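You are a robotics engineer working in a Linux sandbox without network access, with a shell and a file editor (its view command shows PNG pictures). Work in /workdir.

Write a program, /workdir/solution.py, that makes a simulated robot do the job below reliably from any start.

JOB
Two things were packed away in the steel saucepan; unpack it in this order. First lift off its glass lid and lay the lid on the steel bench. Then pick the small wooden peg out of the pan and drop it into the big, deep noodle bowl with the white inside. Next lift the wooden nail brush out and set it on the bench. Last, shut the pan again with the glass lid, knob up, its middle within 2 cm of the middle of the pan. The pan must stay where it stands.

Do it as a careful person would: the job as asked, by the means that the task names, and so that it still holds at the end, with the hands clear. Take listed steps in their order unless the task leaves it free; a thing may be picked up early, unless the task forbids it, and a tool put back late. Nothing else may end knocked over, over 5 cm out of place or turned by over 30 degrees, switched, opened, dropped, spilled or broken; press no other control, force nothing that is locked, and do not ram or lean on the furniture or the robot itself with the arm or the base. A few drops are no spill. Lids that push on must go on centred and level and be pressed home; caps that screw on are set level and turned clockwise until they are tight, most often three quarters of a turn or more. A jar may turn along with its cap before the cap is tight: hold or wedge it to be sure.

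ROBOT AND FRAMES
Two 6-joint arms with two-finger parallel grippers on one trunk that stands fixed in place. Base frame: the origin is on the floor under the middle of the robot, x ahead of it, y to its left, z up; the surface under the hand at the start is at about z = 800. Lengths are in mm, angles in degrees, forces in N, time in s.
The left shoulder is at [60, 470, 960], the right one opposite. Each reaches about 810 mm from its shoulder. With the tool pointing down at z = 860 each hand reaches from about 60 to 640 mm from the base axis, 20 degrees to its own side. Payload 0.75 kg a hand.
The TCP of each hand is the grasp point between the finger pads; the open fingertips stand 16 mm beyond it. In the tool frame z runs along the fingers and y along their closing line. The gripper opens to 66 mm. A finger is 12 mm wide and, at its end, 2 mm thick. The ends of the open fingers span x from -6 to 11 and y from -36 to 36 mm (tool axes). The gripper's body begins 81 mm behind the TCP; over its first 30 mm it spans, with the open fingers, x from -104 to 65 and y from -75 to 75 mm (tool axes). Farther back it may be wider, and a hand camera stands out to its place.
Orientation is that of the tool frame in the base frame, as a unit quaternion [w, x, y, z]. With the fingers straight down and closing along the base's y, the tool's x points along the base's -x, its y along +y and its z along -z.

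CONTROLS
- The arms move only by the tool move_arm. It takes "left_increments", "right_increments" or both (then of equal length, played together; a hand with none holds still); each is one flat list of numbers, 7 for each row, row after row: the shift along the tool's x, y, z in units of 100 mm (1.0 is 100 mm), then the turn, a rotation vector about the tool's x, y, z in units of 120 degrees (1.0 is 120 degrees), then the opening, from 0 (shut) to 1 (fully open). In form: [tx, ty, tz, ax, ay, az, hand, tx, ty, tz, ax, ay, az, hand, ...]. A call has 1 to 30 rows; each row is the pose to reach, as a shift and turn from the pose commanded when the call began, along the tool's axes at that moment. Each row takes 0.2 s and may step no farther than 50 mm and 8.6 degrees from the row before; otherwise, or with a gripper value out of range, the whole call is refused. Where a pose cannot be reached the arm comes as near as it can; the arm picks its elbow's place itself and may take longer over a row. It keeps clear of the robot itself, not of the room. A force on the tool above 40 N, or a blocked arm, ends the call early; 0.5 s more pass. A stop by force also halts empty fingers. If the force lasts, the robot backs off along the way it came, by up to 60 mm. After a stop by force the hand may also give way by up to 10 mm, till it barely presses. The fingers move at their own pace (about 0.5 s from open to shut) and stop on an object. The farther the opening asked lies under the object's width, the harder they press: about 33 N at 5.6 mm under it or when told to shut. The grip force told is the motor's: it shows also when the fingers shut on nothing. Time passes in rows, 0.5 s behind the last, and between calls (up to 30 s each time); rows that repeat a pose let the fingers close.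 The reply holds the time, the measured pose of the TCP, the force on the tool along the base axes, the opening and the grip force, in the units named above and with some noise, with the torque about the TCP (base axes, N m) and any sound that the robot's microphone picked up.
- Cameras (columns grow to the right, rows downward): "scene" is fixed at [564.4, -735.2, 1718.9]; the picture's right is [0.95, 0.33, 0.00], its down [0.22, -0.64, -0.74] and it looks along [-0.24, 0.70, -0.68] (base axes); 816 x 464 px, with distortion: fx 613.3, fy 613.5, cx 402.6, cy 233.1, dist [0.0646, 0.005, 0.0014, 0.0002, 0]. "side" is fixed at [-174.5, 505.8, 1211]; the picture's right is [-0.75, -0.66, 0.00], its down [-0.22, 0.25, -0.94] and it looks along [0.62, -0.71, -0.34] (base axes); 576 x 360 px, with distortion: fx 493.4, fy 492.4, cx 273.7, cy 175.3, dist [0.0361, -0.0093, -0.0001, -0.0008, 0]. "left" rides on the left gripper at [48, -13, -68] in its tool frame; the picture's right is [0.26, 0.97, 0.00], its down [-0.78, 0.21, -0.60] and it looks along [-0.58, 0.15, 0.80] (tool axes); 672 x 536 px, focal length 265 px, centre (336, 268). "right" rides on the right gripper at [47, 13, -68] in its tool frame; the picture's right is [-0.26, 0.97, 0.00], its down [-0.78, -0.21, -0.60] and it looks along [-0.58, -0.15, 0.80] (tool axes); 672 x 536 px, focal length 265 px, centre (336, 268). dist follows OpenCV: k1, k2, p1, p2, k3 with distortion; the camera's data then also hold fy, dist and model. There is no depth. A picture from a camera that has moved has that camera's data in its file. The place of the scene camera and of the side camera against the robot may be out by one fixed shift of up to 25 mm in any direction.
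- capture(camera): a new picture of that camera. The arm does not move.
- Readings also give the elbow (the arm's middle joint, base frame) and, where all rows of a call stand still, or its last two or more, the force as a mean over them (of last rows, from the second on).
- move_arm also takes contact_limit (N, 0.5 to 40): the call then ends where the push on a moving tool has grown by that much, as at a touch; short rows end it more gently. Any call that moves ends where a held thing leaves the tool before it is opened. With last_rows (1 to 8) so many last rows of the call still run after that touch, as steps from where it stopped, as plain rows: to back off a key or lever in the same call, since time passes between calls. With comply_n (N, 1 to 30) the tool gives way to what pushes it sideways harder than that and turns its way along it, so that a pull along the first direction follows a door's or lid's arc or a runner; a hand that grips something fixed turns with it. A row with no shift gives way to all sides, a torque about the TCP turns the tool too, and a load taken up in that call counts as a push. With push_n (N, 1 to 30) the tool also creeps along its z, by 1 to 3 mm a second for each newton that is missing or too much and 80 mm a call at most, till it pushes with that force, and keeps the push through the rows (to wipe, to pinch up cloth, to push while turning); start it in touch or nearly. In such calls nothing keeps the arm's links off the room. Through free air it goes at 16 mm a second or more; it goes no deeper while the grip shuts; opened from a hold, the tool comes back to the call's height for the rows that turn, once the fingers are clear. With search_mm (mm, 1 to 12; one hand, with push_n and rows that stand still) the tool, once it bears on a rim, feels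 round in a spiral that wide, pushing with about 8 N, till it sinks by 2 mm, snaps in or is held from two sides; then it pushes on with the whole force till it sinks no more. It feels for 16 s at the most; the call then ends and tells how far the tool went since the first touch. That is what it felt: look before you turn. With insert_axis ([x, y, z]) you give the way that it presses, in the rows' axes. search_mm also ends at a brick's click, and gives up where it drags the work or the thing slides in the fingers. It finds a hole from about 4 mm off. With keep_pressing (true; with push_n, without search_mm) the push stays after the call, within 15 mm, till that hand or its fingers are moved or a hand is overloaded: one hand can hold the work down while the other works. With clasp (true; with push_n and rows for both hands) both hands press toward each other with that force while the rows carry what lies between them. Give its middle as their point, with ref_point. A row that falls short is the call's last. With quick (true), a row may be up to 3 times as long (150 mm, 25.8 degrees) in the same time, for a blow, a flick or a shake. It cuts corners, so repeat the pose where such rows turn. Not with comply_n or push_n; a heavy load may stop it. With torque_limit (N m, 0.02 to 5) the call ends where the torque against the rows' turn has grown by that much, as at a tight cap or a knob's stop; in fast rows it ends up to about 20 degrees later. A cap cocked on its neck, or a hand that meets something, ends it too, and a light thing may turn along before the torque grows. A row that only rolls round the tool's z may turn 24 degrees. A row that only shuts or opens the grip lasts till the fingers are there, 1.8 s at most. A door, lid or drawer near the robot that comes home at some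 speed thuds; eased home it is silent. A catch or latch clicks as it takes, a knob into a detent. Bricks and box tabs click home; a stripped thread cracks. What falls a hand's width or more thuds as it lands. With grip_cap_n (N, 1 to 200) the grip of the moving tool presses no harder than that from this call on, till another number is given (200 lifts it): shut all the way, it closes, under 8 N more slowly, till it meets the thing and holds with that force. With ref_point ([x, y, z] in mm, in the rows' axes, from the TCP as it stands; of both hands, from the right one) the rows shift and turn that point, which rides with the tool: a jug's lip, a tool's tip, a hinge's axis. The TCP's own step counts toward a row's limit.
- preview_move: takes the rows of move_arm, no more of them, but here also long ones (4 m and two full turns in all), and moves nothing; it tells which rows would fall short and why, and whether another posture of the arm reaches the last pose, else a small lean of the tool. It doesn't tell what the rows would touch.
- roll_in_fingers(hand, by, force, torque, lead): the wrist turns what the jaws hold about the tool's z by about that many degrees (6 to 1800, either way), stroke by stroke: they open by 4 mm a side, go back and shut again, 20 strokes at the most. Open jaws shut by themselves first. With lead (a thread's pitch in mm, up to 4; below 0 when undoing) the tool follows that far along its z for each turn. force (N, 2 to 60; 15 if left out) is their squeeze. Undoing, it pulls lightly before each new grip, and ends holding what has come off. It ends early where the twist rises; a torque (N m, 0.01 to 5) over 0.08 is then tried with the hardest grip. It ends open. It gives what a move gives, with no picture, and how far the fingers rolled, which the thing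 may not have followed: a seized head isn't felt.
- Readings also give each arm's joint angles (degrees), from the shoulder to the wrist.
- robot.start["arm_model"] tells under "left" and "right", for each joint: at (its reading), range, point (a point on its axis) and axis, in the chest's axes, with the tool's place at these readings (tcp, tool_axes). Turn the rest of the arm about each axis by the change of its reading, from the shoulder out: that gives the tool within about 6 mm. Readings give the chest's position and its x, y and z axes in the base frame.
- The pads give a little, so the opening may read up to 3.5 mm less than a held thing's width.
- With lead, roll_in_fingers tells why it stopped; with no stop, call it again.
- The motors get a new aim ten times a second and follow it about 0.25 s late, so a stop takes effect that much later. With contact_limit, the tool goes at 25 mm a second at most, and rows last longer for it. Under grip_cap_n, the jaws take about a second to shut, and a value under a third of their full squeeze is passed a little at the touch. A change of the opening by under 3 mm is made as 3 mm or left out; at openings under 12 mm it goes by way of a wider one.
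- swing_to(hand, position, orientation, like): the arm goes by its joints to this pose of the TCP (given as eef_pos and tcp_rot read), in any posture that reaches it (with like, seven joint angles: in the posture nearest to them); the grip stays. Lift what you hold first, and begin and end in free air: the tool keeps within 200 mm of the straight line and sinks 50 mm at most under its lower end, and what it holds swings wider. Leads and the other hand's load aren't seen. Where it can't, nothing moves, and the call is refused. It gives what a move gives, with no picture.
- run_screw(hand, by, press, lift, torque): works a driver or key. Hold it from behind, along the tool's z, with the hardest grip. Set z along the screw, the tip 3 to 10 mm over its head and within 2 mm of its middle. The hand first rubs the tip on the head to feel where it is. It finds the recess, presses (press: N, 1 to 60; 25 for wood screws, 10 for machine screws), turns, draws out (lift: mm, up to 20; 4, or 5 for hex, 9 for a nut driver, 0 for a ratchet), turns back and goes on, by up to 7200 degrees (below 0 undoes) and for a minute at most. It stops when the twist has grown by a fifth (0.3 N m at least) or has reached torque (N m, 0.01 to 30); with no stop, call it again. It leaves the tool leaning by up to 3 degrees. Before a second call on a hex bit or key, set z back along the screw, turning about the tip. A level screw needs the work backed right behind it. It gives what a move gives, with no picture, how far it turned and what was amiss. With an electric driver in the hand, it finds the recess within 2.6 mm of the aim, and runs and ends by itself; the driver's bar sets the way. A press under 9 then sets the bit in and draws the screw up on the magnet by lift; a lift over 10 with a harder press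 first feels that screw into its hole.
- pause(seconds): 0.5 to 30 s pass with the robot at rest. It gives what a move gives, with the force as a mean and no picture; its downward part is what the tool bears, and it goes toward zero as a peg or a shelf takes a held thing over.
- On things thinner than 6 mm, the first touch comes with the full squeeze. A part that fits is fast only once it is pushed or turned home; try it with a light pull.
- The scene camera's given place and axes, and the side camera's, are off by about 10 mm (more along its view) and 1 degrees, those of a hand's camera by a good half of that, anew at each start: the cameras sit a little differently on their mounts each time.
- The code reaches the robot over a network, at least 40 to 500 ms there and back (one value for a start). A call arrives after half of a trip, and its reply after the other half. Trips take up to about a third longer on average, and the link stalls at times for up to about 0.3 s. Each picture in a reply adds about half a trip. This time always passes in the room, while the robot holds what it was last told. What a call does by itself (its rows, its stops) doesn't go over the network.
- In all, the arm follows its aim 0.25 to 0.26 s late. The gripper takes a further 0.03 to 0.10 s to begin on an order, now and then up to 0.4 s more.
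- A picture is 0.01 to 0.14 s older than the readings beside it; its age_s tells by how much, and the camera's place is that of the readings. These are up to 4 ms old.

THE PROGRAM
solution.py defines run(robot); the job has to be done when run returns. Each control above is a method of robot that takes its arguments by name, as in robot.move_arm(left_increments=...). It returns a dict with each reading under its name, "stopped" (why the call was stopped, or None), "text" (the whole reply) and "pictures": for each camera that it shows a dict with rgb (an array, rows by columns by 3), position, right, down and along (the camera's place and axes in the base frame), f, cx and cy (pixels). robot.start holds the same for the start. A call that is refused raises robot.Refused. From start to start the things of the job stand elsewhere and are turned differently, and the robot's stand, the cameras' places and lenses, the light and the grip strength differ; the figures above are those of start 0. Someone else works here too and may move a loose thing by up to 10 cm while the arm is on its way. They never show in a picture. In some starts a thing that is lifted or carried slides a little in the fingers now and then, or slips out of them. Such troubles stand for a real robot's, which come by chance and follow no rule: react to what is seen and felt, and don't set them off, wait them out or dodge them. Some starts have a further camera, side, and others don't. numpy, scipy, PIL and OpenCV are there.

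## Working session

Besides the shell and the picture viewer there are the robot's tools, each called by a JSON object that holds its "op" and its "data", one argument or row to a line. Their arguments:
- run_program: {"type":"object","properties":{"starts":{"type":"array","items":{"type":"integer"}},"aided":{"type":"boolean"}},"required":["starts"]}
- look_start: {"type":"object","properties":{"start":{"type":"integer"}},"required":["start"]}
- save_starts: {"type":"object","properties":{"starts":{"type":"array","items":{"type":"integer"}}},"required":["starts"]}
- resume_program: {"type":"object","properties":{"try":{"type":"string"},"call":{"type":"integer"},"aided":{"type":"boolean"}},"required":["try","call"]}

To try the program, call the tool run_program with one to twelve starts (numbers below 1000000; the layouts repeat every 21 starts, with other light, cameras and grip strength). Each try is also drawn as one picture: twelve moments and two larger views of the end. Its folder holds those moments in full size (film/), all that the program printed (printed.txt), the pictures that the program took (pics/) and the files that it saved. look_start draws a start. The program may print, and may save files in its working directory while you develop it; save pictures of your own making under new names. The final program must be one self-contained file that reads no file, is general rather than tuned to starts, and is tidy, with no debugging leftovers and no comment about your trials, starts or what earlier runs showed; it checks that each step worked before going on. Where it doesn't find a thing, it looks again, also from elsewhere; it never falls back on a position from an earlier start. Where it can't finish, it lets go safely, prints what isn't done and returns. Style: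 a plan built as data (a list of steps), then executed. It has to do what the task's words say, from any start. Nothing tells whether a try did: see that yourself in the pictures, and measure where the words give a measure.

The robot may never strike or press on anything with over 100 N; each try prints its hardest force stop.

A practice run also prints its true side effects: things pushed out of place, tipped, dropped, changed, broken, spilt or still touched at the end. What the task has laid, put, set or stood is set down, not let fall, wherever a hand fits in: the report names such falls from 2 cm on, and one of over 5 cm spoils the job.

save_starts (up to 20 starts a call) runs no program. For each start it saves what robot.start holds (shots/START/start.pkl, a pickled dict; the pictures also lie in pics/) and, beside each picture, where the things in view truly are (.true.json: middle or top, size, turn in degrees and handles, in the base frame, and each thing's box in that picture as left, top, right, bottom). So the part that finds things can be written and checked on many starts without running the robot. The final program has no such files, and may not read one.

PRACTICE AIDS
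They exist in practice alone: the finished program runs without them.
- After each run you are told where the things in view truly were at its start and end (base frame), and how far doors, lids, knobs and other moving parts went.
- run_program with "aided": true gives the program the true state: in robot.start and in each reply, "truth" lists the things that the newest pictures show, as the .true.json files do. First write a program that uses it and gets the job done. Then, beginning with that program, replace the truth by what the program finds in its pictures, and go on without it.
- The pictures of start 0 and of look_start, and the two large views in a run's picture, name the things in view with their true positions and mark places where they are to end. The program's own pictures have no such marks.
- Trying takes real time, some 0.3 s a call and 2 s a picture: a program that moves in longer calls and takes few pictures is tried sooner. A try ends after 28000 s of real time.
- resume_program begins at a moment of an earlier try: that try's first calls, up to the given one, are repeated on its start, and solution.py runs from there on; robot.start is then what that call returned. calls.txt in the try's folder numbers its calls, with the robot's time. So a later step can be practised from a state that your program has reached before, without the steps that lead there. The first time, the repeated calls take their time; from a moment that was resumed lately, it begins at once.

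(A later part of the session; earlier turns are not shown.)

{"op": "run_program", "data": {
  "starts": [20311,47102,58833,61470,73219,88654,90127,131555,246813,357902,468021,579135]
}}

```text
start 20311: the program ran to its end; ended at 364 s after 186 calls; force stops 0; side effects: none; picture: runs/039_start20311/film.png
truly, at the start (base frame, mm): saucepan lid middle [323.0, 150.0, 920.0], turned 0.0 degrees; steel bench top [420.0, -50.0, 800.0], turned -90.0 degrees; bag peg middle [300.0, 154.0, 813.0], turned -90.0 degrees; noodle bowl middle [323.0, -146.0, 842.0], turned -156.0 degrees; nail brush middle [351.0, 150.0, 828.0], turned -90.0 degrees; saucepan middle [409.0, 150.0, 858.0], turned 0.0 degrees; bag peg's sprung half middle [305.0, 146.0, 813.0], turned to -0.0 degrees (shut 0.0, open 15.0); mug middle [550.0, 275.0, 847.0], turned -70.0 degrees; tumbler middle [550.0, 150.0, 846.0], turned -90.0 degrees; teapot lid middle [570.0, -58.0, 903.0], turned 80.0 degrees; handleless tea cup middle [535.0, 65.0, 839.0], turned -90.0 degrees; teapot middle [570.0, -60.0, 847.0], turned 80.0 degrees; toaster cancel button middle [650.0, 220.0, 838.0], slid to -0.0 (shut 0.0, open 2.0); toaster browning dial middle [647.0, 160.0, 838.0], turned to 100.0 degrees (shut 0.0, open 250.0); mug middle [610.0, 390.0, 847.0], turned -120.0 degrees; toaster lever middle [756.0, 190.0, 926.0], slid to -0.0 (shut 0.0, open 76.0)
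truly, at the end (base frame, mm): saucepan lid middle [323.0, 147.0, 920.0], turned 0.0 degrees; steel bench top [420.0, -50.0, 800.0], turned -90.0 degrees; bag peg middle [328.0, -148.0, 819.0], turned -156.0 degrees; noodle bowl middle [323.0, -146.0, 842.0], turned -156.0 degrees; nail brush middle [386.0, 634.0, 817.0], turned 54.0 degrees; saucepan middle [409.0, 148.0, 858.0], turned 0.0 degrees; slice of bread middle [379.0, -580.0, 813.0]; bread plate middle [380.0, -580.0, 808.0], turned -90.0 degrees; mug middle [550.0, 275.0, 847.0], turned -70.0 degrees; bag peg's sprung half middle [323.0, -156.0, 820.0], turned to -0.0 degrees (shut 0.0, open 15.0); mug middle [610.0, 390.0, 847.0], turned -120.0 degrees; microwave door middle [628.0, -654.0, 941.0], turned to 0.0 degrees (shut 0.0, open 100.0)
truly, parts that move: bag peg's sprung half turns from 0 (shut) to 15 (open) degrees: -0 at the start, -0 to -0 on the way, -0 at the end; toaster cancel button slides from 0 (shut) to 2 (open) mm: -0 at the start, -0 to -0 on the way, -0 at the end; toaster browning dial turns from 0 (shut) to 250 (open) degrees: 100 at the start, 100 to 100 on the way, 100 at the end; toaster lever slides from 0 (shut) to 76 (open) mm: -0 at the start, -0 to -0 on the way, -0 at the end; microwave door turns from 0 (shut) to 100 (open) degrees: 0 at the start, 0 to 0 on the way, 0 at the end; rice cooker heat dial turns from 210 (shut) to 0 (open) degrees: 210 at the start, 210 to 210 on the way, 210 at the end; kettle switch turns from 0 (shut) to 14 (open) degrees: 0 at the start, 0 to 0 on the way, 0 at the end; soap dispenser pump slides from 0 (shut) to 13 (open) mm: -0 at the start, -0 to -0 on the way, -0 at the end
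Done: take the hands out of each other's way
Done: find the pan
Done: find the bowl
Done: lay the lid on the bench
Done: look into the open pan
Done: see how the nail brush lies in it
Done: drop the peg into the bowl
Done: set the nail brush on the bench
Done: shut the pan with the lid
Done: leave the pan where it stood
Done: take the hands clear

start 47102: the program ran to its end; ended at 443 s after 239 calls; force stops 0; side effects: none; picture: runs/039_start47102/film.png
truly, at the start (base frame, mm): saucepan lid middle [323.0, 100.0, 920.0], turned 0.0 degrees; steel bench top [420.0, -100.0, 800.0], turned -90.0 degrees; bag peg middle [300.0, 104.0, 813.0], turned -90.0 degrees; noodle bowl middle [313.0, -179.0, 842.0], turned -6.0 degrees; nail brush middle [351.0, 100.0, 828.0], turned -90.0 degrees; saucepan middle [409.0, 100.0, 858.0], turned 0.0 degrees; bag peg's sprung half middle [305.0, 96.0, 813.0], turned to -0.0 degrees (shut 0.0, open 15.0); mug middle [550.0, 225.0, 847.0], turned -70.0 degrees; teapot lid middle [570.0, -108.0, 903.0], turned 80.0 degrees; tumbler middle [550.0, 100.0, 846.0], turned -90.0 degrees; handleless tea cup middle [535.0, 15.0, 839.0], turned -90.0 degrees; teapot middle [570.0, -110.0, 847.0], turned 80.0 degrees; toaster cancel button middle [650.0, 170.0, 838.0], slid to -0.0 (shut 0.0, open 2.0); toaster browning dial middle [647.0, 110.0, 838.0], turned to 100.0 degrees (shut 0.0, open 250.0); mug middle [610.0, 340.0, 847.0], turned -120.0 degrees
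truly, at the end (base frame, mm): saucepan lid middle [322.0, 100.0, 920.0], turned -1.0 degrees; steel bench top [420.0, -100.0, 800.0], turned -90.0 degrees; bag peg middle [321.0, -178.0, 822.0], turned -159.0 degrees; noodle bowl middle [313.0, -179.0, 842.0], turned -6.0 degrees; nail brush middle [382.0, 574.0, 817.0], turned -1.0 degrees; saucepan middle [410.0, 98.0, 858.0], turned 0.0 degrees; slice of bread middle [379.0, -630.0, 813.0]; bread plate middle [380.0, -630.0, 808.0], turned -90.0 degrees; bag peg's sprung half middle [315.0, -186.0, 821.0], turned to -0.0 degrees (shut 0.0, open 15.0); kitchen scale middle [575.0, -380.0, 809.0], turned 0.0 degrees; mug middle [550.0, 225.0, 847.0], turned -70.0 degrees
truly, parts that move: bag peg's sprung half turns from 0 (shut) to 15 (open) degrees: -0 at the start, -0 to -0 on the way, -0 at the end; toaster cancel button slides from 0 (shut) to 2 (open) mm: -0 at the start, -0 to -0 on the way, -0 at the end; toaster browning dial turns from 0 (shut) to 250 (open) degrees: 100 at the start, 100 to 100 on the way, 100 at the end; rice cooker heat dial turns from 210 (shut) to 0 (open) degrees: 210 at the start, 210 to 210 on the way, 210 at the end; kitchen scale tare button slides from 0 (shut) to 2 (open) mm: -0 at the start, -0 to -0 on the way, -0 at the end; top bench unit drawer slides from 0 (shut) to 605 (open) mm: 0 at the start, 0 to 0 on the way, 0 at the end; kettle switch turns from 0 (shut) to 14 (open) degrees: 0 at the start, 0 to 0 on the way, 0 at the end
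Done: take the hands out of each other's way
Done: find the pan
Done: find the bowl
Done: lay the lid on the bench
Done: look into the open pan
Done: see how the nail brush lies in it
Done: drop the peg into the bowl
Done: set the nail brush on the bench
Done: shut the pan with the lid
Done: leave the pan where it stood
Done: take the hands clear

start 58833: the program ran to its end; ended at 509 s after 287 calls; force stops 0; side effects: none; picture: runs/039_start58833/film.png
truly, at the start (base frame, mm): saucepan lid middle [323.0, 150.0, 920.0], turned 0.0 degrees; steel bench top [420.0, -50.0, 800.0], turned -90.0 degrees; bag peg middle [300.0, 154.0, 813.0], turned -90.0 degrees; noodle bowl middle [369.0, -184.0, 842.0], turned -91.0 degrees; nail brush middle [351.0, 150.0, 828.0], turned -90.0 degrees; saucepan middle [409.0, 150.0, 858.0], turned 0.0 degrees; bag peg's sprung half middle [305.0, 146.0, 813.0], turned to -0.0 degrees (shut 0.0, open 15.0); mug middle [550.0, 275.0, 847.0], turned -70.0 degrees; tumbler middle [550.0, 150.0, 846.0], turned -90.0 degrees; teapot lid middle [570.0, -58.0, 903.0], turned 80.0 degrees; handleless tea cup middle [535.0, 65.0, 839.0], turned -90.0 degrees; teapot middle [570.0, -60.0, 847.0], turned 80.0 degrees; toaster cancel button middle [650.0, 220.0, 838.0], slid to -0.0 (shut 0.0, open 2.0); toaster browning dial middle [647.0, 160.0, 838.0], turned to 100.0 degrees (shut 0.0, open 250.0); mug middle [610.0, 390.0, 847.0], turned -120.0 degrees; toaster lever middle [756.0, 190.0, 926.0], slid to -0.0 (shut 0.0, open 76.0)
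truly, at the end (base frame, mm): saucepan lid middle [321.0, 153.0, 920.0], turned -3.0 degrees; steel bench top [420.0, -50.0, 800.0], turned -90.0 degrees; bag peg middle [371.0, -188.0, 820.0], turned -164.0 degrees; noodle bowl middle [369.0, -184.0, 842.0], turned -91.0 degrees; nail brush middle [363.0, 667.0, 817.0], turned 178.0 degrees; saucepan middle [408.0, 151.0, 858.0], turned 0.0 degrees; slice of bread middle [379.0, -580.0, 813.0]; bread plate middle [380.0, -580.0, 808.0], turned -90.0 degrees; bag peg's sprung half middle [365.0, -195.0, 821.0], turned to -0.0 degrees (shut 0.0, open 15.0); mug middle [550.0, 275.0, 847.0], turned -70.0 degrees; kitchen scale middle [575.0, -330.0, 809.0], turned 0.0 degrees; microwave door middle [628.0, -654.0, 941.0], turned to 0.0 degrees (shut 0.0, open 100.0); mug middle [610.0, 390.0, 847.0], turned -120.0 degrees
truly, parts that move: bag peg's sprung half turns from 0 (shut) to 15 (open) degrees: -0 at the start, -0 to -0 on the way, -0 at the end; toaster cancel button slides from 0 (shut) to 2 (open) mm: -0 at the start, -0 to -0 on the way, -0 at the end; toaster browning dial turns from 0 (shut) to 250 (open) degrees: 100 at the start, 100 to 100 on the way, 100 at the end; toaster lever slides from 0 (shut) to 76 (open) mm: -0 at the start, -0 to -0 on the way, -0 at the end; microwave door turns from 0 (shut) to 100 (open) degrees: 0 at the start, 0 to 0 on the way, 0 at the end; rice cooker heat dial turns from 210 (shut) to 0 (open) degrees: 210 at the start, 210 to 210 on the way, 210 at the end; kitchen scale tare button slides from 0 (shut) to 2 (open) mm: -0 at the start, -0 to -0 on the way, -0 at the end; kettle switch turns from 0 (shut) to 14 (open) degrees: 0 at the start, 0 to 0 on the way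, 0 at the end
Done: take the hands out of each other's way
Done: find the pan
Done: find the bowl
Done: lay the lid on the bench
Done: look into the open pan
Done: see how the nail brush lies in it
Done: drop the peg into the bowl
Trying again: stopped in row 11 (left hand): the held thing left the tool; the commanded pose is now the measured one
Trying again: stopped in row 11 (left hand): the held thing left the tool; the commanded pose is now the measured one
The nail brush is on the bench, but not on its bristles
Done: set the nail brush on the bench
Done: shut the pan with the lid
Done: leave the pan where it stood
Done: take the hands clear

start 61470: the program ran to its end; ended at 340 s after 190 calls; force stops 0; side effects: none; picture: runs/039_start61470/film.png
truly, at the start (base frame, mm): saucepan lid middle [323.0, 150.0, 920.0], turned 0.0 degrees; steel bench top [420.0, -50.0, 800.0], turned -90.0 degrees; bag peg middle [300.0, 154.0, 813.0], turned -90.0 degrees; noodle bowl middle [360.0, -121.0, 842.0], turned 77.0 degrees; nail brush middle [351.0, 150.0, 828.0], turned -90.0 degrees; saucepan middle [409.0, 150.0, 858.0], turned 0.0 degrees; bag peg's sprung half middle [305.0, 146.0, 813.0], turned to -0.0 degrees (shut 0.0, open 15.0); teapot lid middle [570.0, -58.0, 903.0], turned 80.0 degrees; handleless tea cup middle [535.0, 65.0, 839.0], turned -90.0 degrees; teapot middle [570.0, -60.0, 847.0], turned 80.0 degrees; tumbler middle [550.0, 150.0, 846.0], turned -90.0 degrees; mug middle [550.0, 275.0, 847.0], turned -70.0 degrees
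truly, at the end (base frame, mm): saucepan lid middle [322.0, 150.0, 920.0], turned 1.0 degrees; steel bench top [420.0, -50.0, 800.0], turned -90.0 degrees; bag peg middle [367.0, -122.0, 820.0], turned -153.0 degrees; noodle bowl middle [360.0, -121.0, 842.0], turned 77.0 degrees; nail brush middle [367.0, 642.0, 817.0], turned 43.0 degrees; saucepan middle [409.0, 150.0, 858.0], turned 0.0 degrees; slice of bread middle [379.0, -580.0, 813.0]; bread plate middle [380.0, -580.0, 808.0], turned -90.0 degrees; mug middle [550.0, 275.0, 847.0], turned -70.0 degrees; bag peg's sprung half middle [362.0, -130.0, 820.0], turned to -0.0 degrees (shut 0.0, open 15.0)
truly, parts that move: bag peg's sprung half turns from 0 (shut) to 15 (open) degrees: -0 at the start, -0 to -0 on the way, -0 at the end; microwave door turns from 0 (shut) to 100 (open) degrees: 0 at the start, 0 to 0 on the way, 0 at the end; toaster browning dial turns from 0 (shut) to 250 (open) degrees: 100 at the start, 100 to 100 on the way, 100 at the end; toaster cancel button slides from 0 (shut) to 2 (open) mm: -0 at the start, -0 to -0 on the way, -0 at the end; rice cooker heat dial turns from 210 (shut) to 0 (open) degrees: 210 at the start, 210 to 210 on the way, 210 at the end; kettle switch turns from 0 (shut) to 14 (open) degrees: 0 at the start, 0 to 0 on the way, 0 at the end; soap dispenser pump slides from 0 (shut) to 13 (open) mm: -0 at the start, -0 to -0 on the way, -0 at the end
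Done: take the hands out of each other's way
Done: find the pan
Done: find the bowl
Done: lay the lid on the bench
Done: look into the open pan
Done: see how the nail brush lies in it
Done: drop the peg into the bowl
Done: set the nail brush on the bench
Done: shut the pan with the lid
Done: leave the pan where it stood
Done: take the hands clear

start 73219: the program ran to its end; ended at 402 s after 198 calls; force stops 0; side effects: none; picture: runs/039_start73219/film.png
truly, at the start (base frame, mm): saucepan lid middle [323.0, 200.0, 920.0], turned 0.0 degrees; steel bench top [420.0, 0.0, 800.0], turned -90.0 degrees; bag peg middle [300.0, 204.0, 813.0], turned -90.0 degrees; noodle bowl middle [328.0, -122.0, 842.0], turned 141.0 degrees; nail brush middle [351.0, 200.0, 828.0], turned -90.0 degrees; saucepan middle [409.0, 200.0, 858.0], turned 0.0 degrees; teapot lid middle [570.0, -8.0, 903.0], turned 80.0 degrees; bag peg's sprung half middle [305.0, 196.0, 813.0], turned to -0.0 degrees (shut 0.0, open 15.0); teapot middle [570.0, -10.0, 847.0], turned 80.0 degrees; handleless tea cup middle [535.0, 115.0, 839.0], turned -90.0 degrees; tumbler middle [550.0, 200.0, 846.0], turned -90.0 degrees; mug middle [550.0, 325.0, 847.0], turned -70.0 degrees
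truly, at the end (base frame, mm): saucepan lid middle [322.0, 199.0, 920.0], turned 1.0 degrees; steel bench top [420.0, 0.0, 800.0], turned -90.0 degrees; bag peg middle [336.0, -124.0, 820.0], turned -157.0 degrees; noodle bowl middle [328.0, -122.0, 842.0], turned 141.0 degrees; nail brush middle [390.0, 689.0, 817.0], turned 44.0 degrees; saucepan middle [409.0, 199.0, 858.0], turned 0.0 degrees; slice of bread middle [379.0, -530.0, 813.0]; bread plate middle [380.0, -530.0, 808.0], turned -90.0 degrees; mug middle [550.0, 325.0, 847.0], turned -70.0 degrees; microwave door middle [628.0, -604.0, 941.0], turned to 0.0 degrees (shut 0.0, open 100.0); bag peg's sprung half middle [330.0, -132.0, 821.0], turned to -0.0 degrees (shut 0.0, open 15.0); dish cloth middle [392.0, -772.0, 801.0], its own corners [[265.0, -642.0, 802.0], [260.0, -889.0, 801.0], [510.0, -896.0, 801.0], [515.0, -649.0, 802.0]], 100% lying open; mug middle [610.0, 440.0, 847.0], turned -120.0 degrees
truly, parts that move: bag peg's sprung half turns from 0 (shut) to 15 (open) degrees: -0 at the start, -0 to -0 on the way, -0 at the end; microwave door turns from 0 (shut) to 100 (open) degrees: 0 at the start, 0 to 0 on the way, 0 at the end; toaster browning dial turns from 0 (shut) to 250 (open) degrees: 100 at the start, 100 to 100 on the way, 100 at the end; toaster cancel button slides from 0 (shut) to 2 (open) mm: -0 at the start, -0 to -0 on the way, -0 at the end; rice cooker heat dial turns from 210 (shut) to 0 (open) degrees: 210 at the start, 210 to 210 on the way, 210 at the end; kitchen scale tare button slides from 0 (shut) to 2 (open) mm: -0 at the start, -0 to -0 on the way, -0 at the end; kettle switch turns from 0 (shut) to 14 (open) degrees: 0 at the start, 0 to 0 on the way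, 0 at the end; soap dispenser pump slides from 0 (shut) to 13 (open) mm: -0 at the start, -0 to -0 on the way, -0 at the end
Done: take the hands out of each other's way
Done: find the pan
Done: find the bowl
Done: lay the lid on the bench
Done: look into the open pan
Done: see how the nail brush lies in it
Done: drop the peg into the bowl
Done: set the nail brush on the bench
Done: shut the pan with the lid
Done: leave the pan where it stood
Done: take the hands clear

start 88654: the program ran to its end; ended at 399 s after 194 calls; force stops 0; side effects: none; picture: runs/039_start88654/film.png
truly, at the start (base frame, mm): saucepan lid middle [323.0, 200.0, 920.0], turned 0.0 degrees; steel bench top [420.0, 0.0, 800.0], turned -90.0 degrees; bag peg middle [300.0, 204.0, 813.0], turned -90.0 degrees; noodle bowl middle [328.0, -122.0, 842.0], turned 141.0 degrees; nail brush middle [351.0, 200.0, 828.0], turned -90.0 degrees; saucepan middle [409.0, 200.0, 858.0], turned 0.0 degrees; teapot lid middle [570.0, -8.0, 903.0], turned 80.0 degrees; bag peg's sprung half middle [305.0, 196.0, 813.0], turned to -0.0 degrees (shut 0.0, open 15.0); teapot middle [570.0, -10.0, 847.0], turned 80.0 degrees; handleless tea cup middle [535.0, 115.0, 839.0], turned -90.0 degrees; mug middle [550.0, 325.0, 847.0], turned -70.0 degrees; tumbler middle [550.0, 200.0, 846.0], turned -90.0 degrees; mug middle [610.0, 440.0, 847.0], turned -120.0 degrees; toaster cancel button middle [650.0, 270.0, 838.0], slid to -0.0 (shut 0.0, open 2.0); toaster browning dial middle [647.0, 210.0, 838.0], turned to 100.0 degrees (shut 0.0, open 250.0)
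truly, at the end (base frame, mm): saucepan lid middle [323.0, 200.0, 920.0], turned 1.0 degrees; steel bench top [420.0, 0.0, 800.0], turned -90.0 degrees; bag peg middle [332.0, -125.0, 819.0], turned -155.0 degrees; noodle bowl middle [328.0, -122.0, 842.0], turned 141.0 degrees; nail brush middle [369.0, 699.0, 817.0], turned 45.0 degrees; saucepan middle [409.0, 200.0, 858.0], turned 0.0 degrees; slice of bread middle [379.0, -530.0, 813.0]; bread plate middle [380.0, -530.0, 808.0], turned -90.0 degrees; mug middle [550.0, 325.0, 847.0], turned -70.0 degrees; microwave door middle [628.0, -604.0, 941.0], turned to 0.0 degrees (shut 0.0, open 100.0); bag peg's sprung half middle [326.0, -133.0, 821.0], turned to -0.0 degrees (shut 0.0, open 15.0); mug middle [610.0, 440.0, 847.0], turned -120.0 degrees; dish cloth middle [392.0, -772.0, 801.0], its own corners [[265.0, -642.0, 802.0], [260.0, -889.0, 801.0], [510.0, -896.0, 801.0], [515.0, -649.0, 802.0]], 100% lying open
truly, parts that move: bag peg's sprung half turns from 0 (shut) to 15 (open) degrees: -0 at the start, -0 to -0 on the way, -0 at the end; toaster cancel button slides from 0 (shut) to 2 (open) mm: -0 at the start, -0 to -0 on the way, -0 at the end; toaster browning dial turns from 0 (shut) to 250 (open) degrees: 100 at the start, 100 to 100 on the way, 100 at the end; microwave door turns from 0 (shut) to 100 (open) degrees: 0 at the start, 0 to 0 on the way, 0 at the end; rice cooker heat dial turns from 210 (shut) to 0 (open) degrees: 210 at the start, 210 to 210 on the way, 210 at the end; kitchen scale tare button slides from 0 (shut) to 2 (open) mm: -0 at the start, -0 to -0 on the way, -0 at the end; kettle switch turns from 0 (shut) to 14 (open) degrees: 0 at the start, 0 to 0 on the way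, 0 at the end
Done: take the hands out of each other's way
Done: find the pan
Done: find the bowl
Done: lay the lid on the bench
Done: look into the open pan
Done: see how the nail brush lies in it
Done: drop the peg into the bowl
Done: set the nail brush on the bench
Done: shut the pan with the lid
Done: leave the pan where it stood
Done: take the hands clear

start 90127: the program ran to its end; ended at 406 s after 184 calls; force stops 0; side effects: none; picture: runs/039_start90127/film.png
truly, at the start (base frame, mm): saucepan lid middle [323.0, 200.0, 920.0], turned 0.0 degrees; steel bench top [420.0, 0.0, 800.0], turned -90.0 degrees; bag peg middle [300.0, 204.0, 813.0], turned -90.0 degrees; noodle bowl middle [366.0, -20.0, 842.0], turned 1.0 degrees; nail brush middle [351.0, 200.0, 828.0], turned -90.0 degrees; saucepan middle [409.0, 200.0, 858.0], turned 0.0 degrees; slice of bread middle [379.0, -530.0, 813.0]; bread plate middle [380.0, -530.0, 808.0], turned -90.0 degrees; microwave door middle [628.0, -604.0, 941.0], turned to 0.0 degrees (shut 0.0, open 100.0); kitchen scale tare button middle [630.0, -366.0, 819.0], slid to -0.0 (shut 0.0, open 2.0); kitchen scale middle [575.0, -280.0, 809.0], turned 0.0 degrees; mug middle [550.0, 325.0, 847.0], turned -70.0 degrees; dish cloth middle [392.0, -772.0, 801.0], its own corners [[265.0, -642.0, 802.0], [261.0, -889.0, 801.0], [510.0, -896.0, 801.0], [515.0, -649.0, 802.0]], 100% lying open; bag peg's sprung half middle [305.0, 196.0, 813.0], turned to -0.0 degrees (shut 0.0, open 15.0); mug middle [610.0, 440.0, 847.0], turned -120.0 degrees; kitchen timer middle [800.0, -500.0, 1087.0], turned -90.0 degrees
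truly, at the end (base frame, mm): saucepan lid middle [322.0, 198.0, 920.0], turned 1.0 degrees; steel bench top [420.0, 0.0, 800.0], turned -90.0 degrees; bag peg middle [369.0, -23.0, 819.0], turned -154.0 degrees; noodle bowl middle [366.0, -20.0, 842.0], turned 1.0 degrees; nail brush middle [378.0, 671.0, 817.0], turned 40.0 degrees; saucepan middle [409.0, 199.0, 858.0], turned 0.0 degrees; slice of bread middle [379.0, -530.0, 813.0]; bread plate middle [380.0, -530.0, 808.0], turned -90.0 degrees; mug middle [550.0, 325.0, 847.0], turned -70.0 degrees; microwave door middle [628.0, -604.0, 941.0], turned to 0.0 degrees (shut 0.0, open 100.0); dish cloth middle [392.0, -772.0, 801.0], its own corners [[265.0, -642.0, 802.0], [261.0, -889.0, 801.0], [510.0, -896.0, 801.0], [515.0, -649.0, 802.0]], 100% lying open; mug middle [610.0, 440.0, 847.0], turned -120.0 degrees
truly, parts that move: microwave door turns from 0 (shut) to 100 (open) degrees: 0 at the start, 0 to 0 on the way, 0 at the end; kitchen scale tare button slides from 0 (shut) to 2 (open) mm: -0 at the start, -0 to -0 on the way, -0 at the end; bag peg's sprung half turns from 0 (shut) to 15 (open) degrees: -0 at the start, -0 to -0 on the way, -0 at the end; dial turns from 0 (shut) to 355 (open) degrees: 0 at the start, 0 to 0 on the way, 0 at the end; toaster browning dial turns from 0 (shut) to 250 (open) degrees: 100 at the start, 100 to 100 on the way, 100 at the end; toaster cancel button slides from 0 (shut) to 2 (open) mm: -0 at the start, -0 to -0 on the way, -0 at the end; rice cooker heat dial turns from 210 (shut) to 0 (open) degrees: 210 at the start, 210 to 210 on the way, 210 at the end; kettle switch turns from 0 (shut) to 14 (open) degrees: 0 at the start, 0 to 0 on the way, 0 at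 the end
Done: take the hands out of each other's way
Done: find the pan
Done: find the bowl
Done: lay the lid on the bench
Done: look into the open pan
Done: see how the nail brush lies in it
Done: drop the peg into the bowl
Done: set the nail brush on the bench
Done: shut the pan with the lid
Done: leave the pan where it stood
Done: take the hands clear

start 131555: the program ran to its end; ended at 335 s after 179 calls; force stops 0; side effects: none; picture: runs/039_start131555/film.png
truly, at the start (base frame, mm): saucepan lid middle [373.0, 200.0, 920.0], turned 0.0 degrees; steel bench top [470.0, 0.0, 800.0], turned -90.0 degrees; bag peg middle [350.0, 204.0, 813.0], turned -90.0 degrees; noodle bowl middle [368.0, -145.0, 842.0], turned 11.0 degrees; nail brush middle [401.0, 200.0, 828.0], turned -90.0 degrees; saucepan middle [459.0, 200.0, 858.0], turned 0.0 degrees; bag peg's sprung half middle [355.0, 196.0, 813.0], turned to -0.0 degrees (shut 0.0, open 15.0); teapot lid middle [620.0, -8.0, 903.0], turned 80.0 degrees; teapot middle [620.0, -10.0, 847.0], turned 80.0 degrees; mug middle [600.0, 325.0, 847.0], turned -70.0 degrees; handleless tea cup middle [585.0, 115.0, 839.0], turned -90.0 degrees; tumbler middle [600.0, 200.0, 846.0], turned -90.0 degrees
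truly, at the end (base frame, mm): saucepan lid middle [372.0, 201.0, 920.0], turned -3.0 degrees; steel bench top [470.0, 0.0, 800.0], turned -90.0 degrees; bag peg middle [374.0, -147.0, 820.0], turned -158.0 degrees; noodle bowl middle [368.0, -145.0, 842.0], turned 11.0 degrees; nail brush middle [429.0, 687.0, 817.0], turned 45.0 degrees; saucepan middle [459.0, 200.0, 858.0], turned 0.0 degrees; slice of bread middle [429.0, -531.0, 813.0]; bread plate middle [430.0, -530.0, 808.0], turned -90.0 degrees; bag peg's sprung half middle [369.0, -155.0, 820.0], turned to -0.0 degrees (shut 0.0, open 15.0); mug middle [600.0, 325.0, 847.0], turned -70.0 degrees
truly, parts that move: bag peg's sprung half turns from 0 (shut) to 15 (open) degrees: -0 at the start, -0 to -0 on the way, -0 at the end; toaster browning dial turns from 0 (shut) to 250 (open) degrees: 100 at the start, 100 to 100 on the way, 100 at the end; toaster cancel button slides from 0 (shut) to 2 (open) mm: -0 at the start, -0 to -0 on the way, -0 at the end; rice cooker heat dial turns from 210 (shut) to 0 (open) degrees: 210 at the start, 210 to 210 on the way, 210 at the end; kitchen scale tare button slides from 0 (shut) to 2 (open) mm: -0 at the start, -0 to -0 on the way, -0 at the end; top bench unit drawer slides from 0 (shut) to 605 (open) mm: 0 at the start, 0 to 0 on the way, 0 at the end; kettle switch turns from 0 (shut) to 14 (open) degrees: 0 at the start, 0 to 0 on the way, 0 at the end; soap dispenser pump slides from 0 (shut) to 13 (open) mm: -0 at the start, -0 to -0 on the way, -0 at the end
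Done: take the hands out of each other's way
Done: find the pan
Done: find the bowl
Done: lay the lid on the bench
Done: look into the open pan
Done: see how the nail brush lies in it
Done: drop the peg into the bowl
Done: set the nail brush on the bench
Done: shut the pan with the lid
Done: leave the pan where it stood
Done: take the hands clear

start 246813: the program ran to its end; ended at 387 s after 200 calls; force stops 0; side effects: none; picture: runs/039_start246813/film.png
truly, at the start (base frame, mm): saucepan lid middle [323.0, 150.0, 920.0], turned 0.0 degrees; steel bench top [420.0, -50.0, 800.0], turned -90.0 degrees; bag peg middle [300.0, 154.0, 813.0], turned -90.0 degrees; noodle bowl middle [359.0, -77.0, 842.0], turned 8.0 degrees; nail brush middle [351.0, 150.0, 828.0], turned -90.0 degrees; saucepan middle [409.0, 150.0, 858.0], turned 0.0 degrees; bag peg's sprung half middle [305.0, 146.0, 813.0], turned to -0.0 degrees (shut 0.0, open 15.0); tumbler middle [550.0, 150.0, 846.0], turned -90.0 degrees; handleless tea cup middle [535.0, 65.0, 839.0], turned -90.0 degrees; mug middle [550.0, 275.0, 847.0], turned -70.0 degrees; teapot lid middle [570.0, -58.0, 903.0], turned 80.0 degrees; teapot middle [570.0, -60.0, 847.0], turned 80.0 degrees; toaster browning dial middle [647.0, 160.0, 838.0], turned to 100.0 degrees (shut 0.0, open 250.0); toaster cancel button middle [650.0, 220.0, 838.0], slid to -0.0 (shut 0.0, open 2.0); mug middle [610.0, 390.0, 847.0], turned -120.0 degrees
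truly, at the end (base frame, mm): saucepan lid middle [322.0, 149.0, 920.0], turned -2.0 degrees; steel bench top [420.0, -50.0, 800.0], turned -90.0 degrees; bag peg middle [364.0, -79.0, 819.0], turned -151.0 degrees; noodle bowl middle [359.0, -77.0, 842.0], turned 8.0 degrees; nail brush middle [381.0, 626.0, 817.0], turned 50.0 degrees; saucepan middle [408.0, 150.0, 858.0], turned 0.0 degrees; slice of bread middle [379.0, -580.0, 813.0]; bread plate middle [380.0, -580.0, 808.0], turned -90.0 degrees; mug middle [550.0, 275.0, 847.0], turned -70.0 degrees; mug middle [610.0, 390.0, 847.0], turned -120.0 degrees; microwave door middle [628.0, -654.0, 941.0], turned to 0.0 degrees (shut 0.0, open 100.0); kitchen scale middle [575.0, -330.0, 809.0], turned 0.0 degrees
truly, parts that move: bag peg's sprung half turns from 0 (shut) to 15 (open) degrees: -0 at the start, -0 to -0 on the way, -0 at the end; toaster browning dial turns from 0 (shut) to 250 (open) degrees: 100 at the start, 100 to 100 on the way, 100 at the end; toaster cancel button slides from 0 (shut) to 2 (open) mm: -0 at the start, -0 to -0 on the way, -0 at the end; microwave door turns from 0 (shut) to 100 (open) degrees: 0 at the start, 0 to 0 on the way, 0 at the end; rice cooker heat dial turns from 210 (shut) to 0 (open) degrees: 210 at the start, 210 to 210 on the way, 210 at the end; top bench unit drawer slides from 0 (shut) to 605 (open) mm: 0 at the start, 0 to 0 on the way, 0 at the end; kettle switch turns from 0 (shut) to 14 (open) degrees: 0 at the start, 0 to 0 on the way, 0 at the end; soap dispenser pump slides from 0 (shut) to 13 (open) mm: -0 at the start, -0 to -0 on the way, -0 at the end
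Done: take the hands out of each other's way
Done: find the pan
Done: find the bowl
Done: lay the lid on the bench
Done: look into the open pan
Done: see how the nail brush lies in it
Done: drop the peg into the bowl
Done: set the nail brush on the bench
Done: shut the pan with the lid
Done: leave the pan where it stood
Done: take the hands clear

start 357902: the program ran to its end; ended at 444 s after 199 calls; force stops 0; side effects: none; picture: runs/039_start357902/film.png
truly, at the start (base frame, mm): saucepan lid middle [323.0, 100.0, 920.0], turned 0.0 degrees; steel bench top [420.0, -100.0, 800.0], turned -90.0 degrees; bag peg middle [300.0, 104.0, 813.0], turned -90.0 degrees; noodle bowl middle [313.0, -179.0, 842.0], turned -6.0 degrees; nail brush middle [351.0, 100.0, 828.0], turned -90.0 degrees; saucepan middle [409.0, 100.0, 858.0], turned 0.0 degrees; bag peg's sprung half middle [305.0, 96.0, 813.0], turned to -0.0 degrees (shut 0.0, open 15.0); teapot lid middle [570.0, -108.0, 903.0], turned 80.0 degrees; handleless tea cup middle [535.0, 15.0, 839.0], turned -90.0 degrees; tumbler middle [550.0, 100.0, 846.0], turned -90.0 degrees; mug middle [550.0, 225.0, 847.0], turned -70.0 degrees; teapot middle [570.0, -110.0, 847.0], turned 80.0 degrees; toaster browning dial middle [647.0, 110.0, 838.0], turned to 100.0 degrees (shut 0.0, open 250.0)
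truly, at the end (base frame, mm): saucepan lid middle [323.0, 100.0, 920.0], turned 2.0 degrees; steel bench top [420.0, -100.0, 800.0], turned -90.0 degrees; bag peg middle [323.0, -176.0, 823.0], turned -167.0 degrees; noodle bowl middle [313.0, -179.0, 842.0], turned -6.0 degrees; nail brush middle [395.0, 587.0, 817.0], turned -1.0 degrees; saucepan middle [409.0, 100.0, 858.0], turned 0.0 degrees; slice of bread middle [379.0, -630.0, 813.0]; bread plate middle [380.0, -630.0, 808.0], turned -90.0 degrees; bag peg's sprung half middle [317.0, -182.0, 821.0], turned to -0.0 degrees (shut 0.0, open 15.0); kitchen scale middle [575.0, -380.0, 809.0], turned 0.0 degrees
truly, parts that move: bag peg's sprung half turns from 0 (shut) to 15 (open) degrees: -0 at the start, -0 to -0 on the way, -0 at the end; toaster browning dial turns from 0 (shut) to 250 (open) degrees: 100 at the start, 100 to 100 on the way, 100 at the end; toaster cancel button slides from 0 (shut) to 2 (open) mm: -0 at the start, -0 to -0 on the way, -0 at the end; rice cooker heat dial turns from 210 (shut) to 0 (open) degrees: 210 at the start, 210 to 210 on the way, 210 at the end; top bench unit drawer slides from 0 (shut) to 605 (open) mm: 0 at the start, 0 to 0 on the way, 0 at the end; kettle switch turns from 0 (shut) to 14 (open) degrees: 0 at the start, 0 to 0 on the way, 0 at the end; toaster lever slides from 0 (shut) to 76 (open) mm: -0 at the start, -0 to -0 on the way, -0 at the end; soap dispenser pump slides from 0 (shut) to 13 (open) mm: -0 at the start, -0 to -0 on the way, -0 at the end
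Done: take the hands out of each other's way
Done: find the pan
Done: find the bowl
Done: lay the lid on the bench
Done: look into the open pan
Done: see how the nail brush lies in it
Done: drop the peg into the bowl
Done: set the nail brush on the bench
Done: shut the pan with the lid
Done: leave the pan where it stood
Done: take the hands clear

start 468021: the program ran to its end; ended at 444 s after 241 calls; force stops 0; side effects: none; picture: runs/039_start468021/film.png
truly, at the start (base frame, mm): saucepan lid middle [323.0, 200.0, 920.0], turned 0.0 degrees; steel bench top [420.0, 0.0, 800.0], turned -90.0 degrees; bag peg middle [300.0, 204.0, 813.0], turned -90.0 degrees; noodle bowl middle [335.0, -250.0, 842.0], turned 21.0 degrees; nail brush middle [351.0, 200.0, 828.0], turned -90.0 degrees; saucepan middle [409.0, 200.0, 858.0], turned 0.0 degrees; bag peg's sprung half middle [305.0, 196.0, 813.0], turned to -0.0 degrees (shut 0.0, open 15.0); teapot lid middle [570.0, -8.0, 903.0], turned 80.0 degrees; mug middle [550.0, 325.0, 847.0], turned -70.0 degrees; teapot middle [570.0, -10.0, 847.0], turned 80.0 degrees; tumbler middle [550.0, 200.0, 846.0], turned -90.0 degrees; handleless tea cup middle [535.0, 115.0, 839.0], turned -90.0 degrees; mug middle [610.0, 440.0, 847.0], turned -120.0 degrees; toaster cancel button middle [650.0, 270.0, 838.0], slid to -0.0 (shut 0.0, open 2.0); toaster browning dial middle [647.0, 210.0, 838.0], turned to 100.0 degrees (shut 0.0, open 250.0)
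truly, at the end (base frame, mm): saucepan lid middle [322.0, 199.0, 920.0], turned 2.0 degrees; steel bench top [420.0, 0.0, 800.0], turned -90.0 degrees; bag peg middle [335.0, -256.0, 819.0], turned 133.0 degrees; noodle bowl middle [335.0, -250.0, 842.0], turned 21.0 degrees; nail brush middle [372.0, 688.0, 817.0], turned 46.0 degrees; saucepan middle [409.0, 200.0, 858.0], turned 0.0 degrees; slice of bread middle [379.0, -530.0, 813.0]; bread plate middle [380.0, -530.0, 808.0], turned -90.0 degrees; bag peg's sprung half middle [326.0, -253.0, 820.0], turned to -0.0 degrees (shut 0.0, open 15.0); mug middle [550.0, 325.0, 847.0], turned -70.0 degrees; microwave door middle [628.0, -604.0, 941.0], turned to 0.0 degrees (shut 0.0, open 100.0); dish cloth middle [392.0, -772.0, 801.0], its own corners [[265.0, -642.0, 802.0], [260.0, -889.0, 801.0], [510.0, -896.0, 801.0], [515.0, -649.0, 802.0]], 100% lying open; mug middle [610.0, 440.0, 847.0], turned -120.0 degrees
truly, parts that move: bag peg's sprung half turns from 0 (shut) to 15 (open) degrees: -0 at the start, -0 to -0 on the way, -0 at the end; toaster cancel button slides from 0 (shut) to 2 (open) mm: -0 at the start, -0 to -0 on the way, -0 at the end; toaster browning dial turns from 0 (shut) to 250 (open) degrees: 100 at the start, 100 to 100 on the way, 100 at the end; microwave door turns from 0 (shut) to 100 (open) degrees: 0 at the start, 0 to 0 on the way, 0 at the end; rice cooker heat dial turns from 210 (shut) to 0 (open) degrees: 210 at the start, 210 to 210 on the way, 210 at the end; kitchen scale tare button slides from 0 (shut) to 2 (open) mm: -0 at the start, -0 to -0 on the way, -0 at the end; top bench unit drawer slides from 0 (shut) to 605 (open) mm: 0 at the start, 0 to 0 on the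 way, 0 at the end
Done: take the hands out of each other's way
Done: find the pan
Done: find the bowl
Done: lay the lid on the bench
Done: look into the open pan
Done: see how the nail brush lies in it
Done: drop the peg into the bowl
Done: set the nail brush on the bench
Done: shut the pan with the lid
Done: leave the pan where it stood
Done: take the hands clear

start 579135: the program ran to its end; ended at 378 s after 204 calls; force stops 0; side effects: none; picture: runs/039_start579135/film.png
truly, at the start (base frame, mm): saucepan lid middle [323.0, 100.0, 920.0], turned 0.0 degrees; steel bench top [420.0, -100.0, 800.0], turned -90.0 degrees; bag peg middle [300.0, 104.0, 813.0], turned -90.0 degrees; noodle bowl middle [325.0, -195.0, 842.0], turned 58.0 degrees; nail brush middle [351.0, 100.0, 828.0], turned -90.0 degrees; saucepan middle [409.0, 100.0, 858.0], turned 0.0 degrees; bag peg's sprung half middle [305.0, 96.0, 813.0], turned to -0.0 degrees (shut 0.0, open 15.0); teapot lid middle [570.0, -108.0, 903.0], turned 80.0 degrees; tumbler middle [550.0, 100.0, 846.0], turned -90.0 degrees; handleless tea cup middle [535.0, 15.0, 839.0], turned -90.0 degrees; teapot middle [570.0, -110.0, 847.0], turned 80.0 degrees; mug middle [550.0, 225.0, 847.0], turned -70.0 degrees; toaster browning dial middle [647.0, 110.0, 838.0], turned to 100.0 degrees (shut 0.0, open 250.0)
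truly, at the end (base frame, mm): saucepan lid middle [322.0, 98.0, 920.0], turned 1.0 degrees; steel bench top [420.0, -100.0, 800.0], turned -90.0 degrees; bag peg middle [315.0, -194.0, 827.0], turned 106.0 degrees; noodle bowl middle [325.0, -195.0, 842.0], turned 58.0 degrees; nail brush middle [376.0, 584.0, 817.0], turned -2.0 degrees; saucepan middle [409.0, 100.0, 858.0], turned 0.0 degrees; slice of bread middle [379.0, -630.0, 813.0]; bread plate middle [380.0, -630.0, 808.0], turned -90.0 degrees; bag peg's sprung half middle [316.0, -197.0, 818.0], turned to -0.0 degrees (shut 0.0, open 15.0); kitchen scale middle [575.0, -380.0, 809.0], turned 0.0 degrees
truly, parts that move: bag peg's sprung half turns from 0 (shut) to 15 (open) degrees: -0 at the start, -0 to -0 on the way, -0 at the end; toaster browning dial turns from 0 (shut) to 250 (open) degrees: 100 at the start, 100 to 100 on the way, 100 at the end; toaster cancel button slides from 0 (shut) to 2 (open) mm: -0 at the start, -0 to -0 on the way, -0 at the end; rice cooker heat dial turns from 210 (shut) to 0 (open) degrees: 210 at the start, 210 to 210 on the way, 210 at the end; kitchen scale tare button slides from 0 (shut) to 2 (open) mm: -0 at the start, -0 to -0 on the way, -0 at the end; kettle switch turns from 0 (shut) to 14 (open) degrees: 0 at the start, 0 to 0 on the way, 0 at the end; toaster lever slides from 0 (shut) to 76 (open) mm: -0 at the start, -0 to -0 on the way, -0 at the end
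Done: take the hands out of each other's way
Done: find the pan
Done: find the bowl
Done: lay the lid on the bench
Done: look into the open pan
Done: see how the nail brush lies in it
Done: drop the peg into the bowl
Done: set the nail brush on the bench
Done: shut the pan with the lid
Done: leave the pan where it stood
Done: take the hands clear
```

```bash
cd /workdir; cmp solution.py final_v2.py && echo same; wc solution.py; ls runs | tail -15; cat runs/039_start58833/printed.txt
```

```text
same
 1272  7583 64412 solution.py
038_start218
038_start257
038_start269
039_start131555
039_start20311
039_start246813
039_start357902
039_start468021
039_start47102
039_start579135
039_start58833
039_start61470
039_start73219
039_start88654
039_start90127
Done: take the hands out of each other's way
Done: find the pan
Done: find the bowl
Done: lay the lid on the bench
Done: look into the open pan
Done: see how the nail brush lies in it
Done: drop the peg into the bowl
Trying again: stopped in row 11 (left hand): the held thing left the tool; the commanded pose is now the measured one
Trying again: stopped in row 11 (left hand): the held thing left the tool; the commanded pose is now the measured one
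The nail brush is on the bench, but not on its bristles
Done: set the nail brush on the bench
Done: shut the pan with the lid
Done: leave the pan where it stood
Done: take the hands clear
```

View /workdir/runs/039_start58833/film.png

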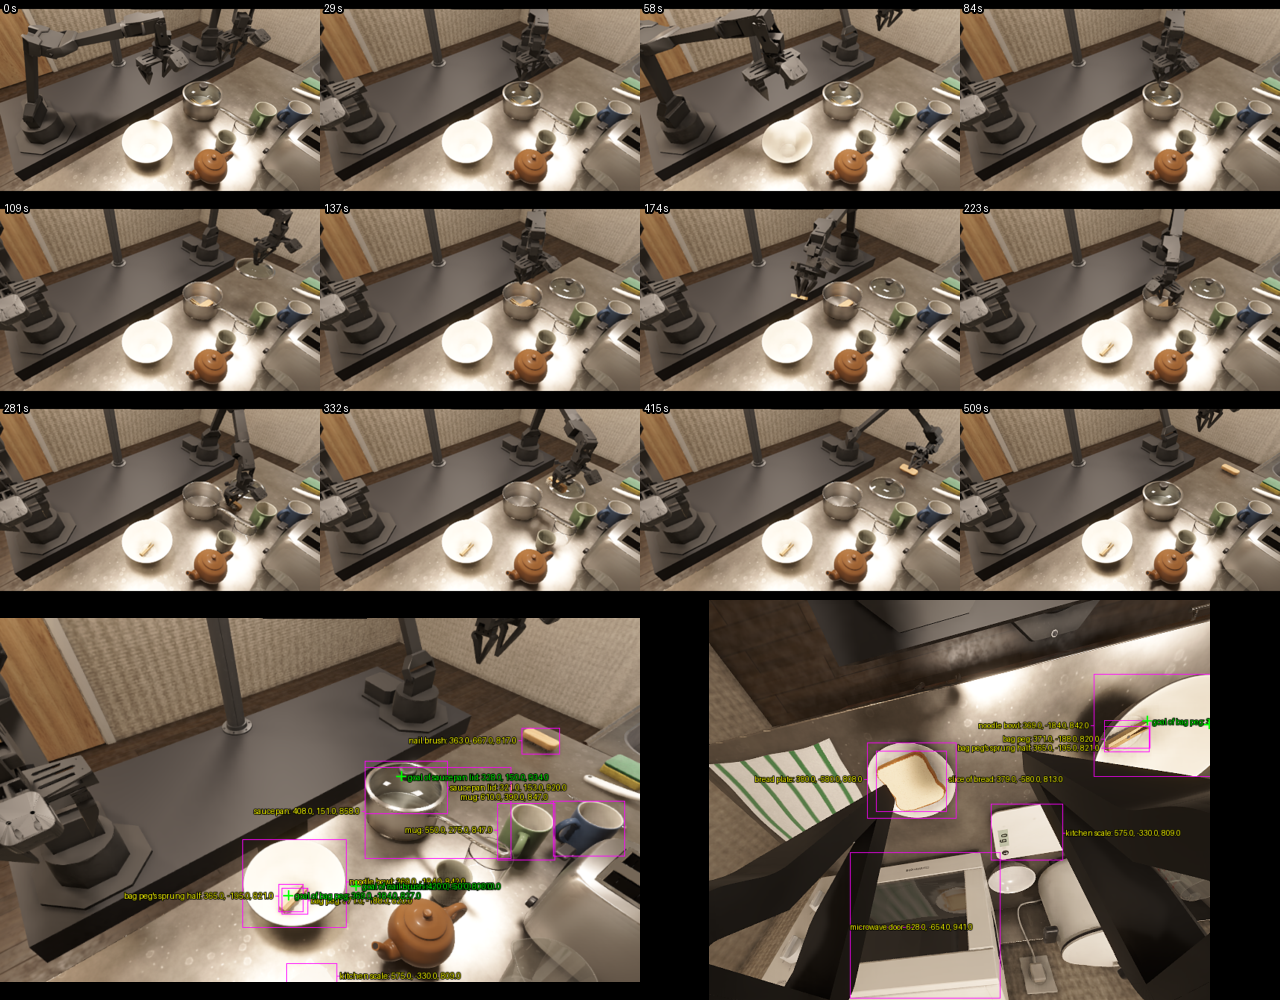

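```bash
cd /workdir/runs/039_start58833; ls; ls film; grep -n -i -B2 -A2 "left the tool" calls.txt | cut -c1-260; wc -l calls.txt; ls pics | wc -l
```

```text
calls.txt
film
film.png
pics
printed.txt
solution.py
00_0s.png
01_29s.png
02_58s.png
03_84s.png
04_109s.png
05_137s.png
06_174s.png
07_223s.png
08_281s.png
09_332s.png
10_415s.png
11_509s.png
287 calls.txt
110
```

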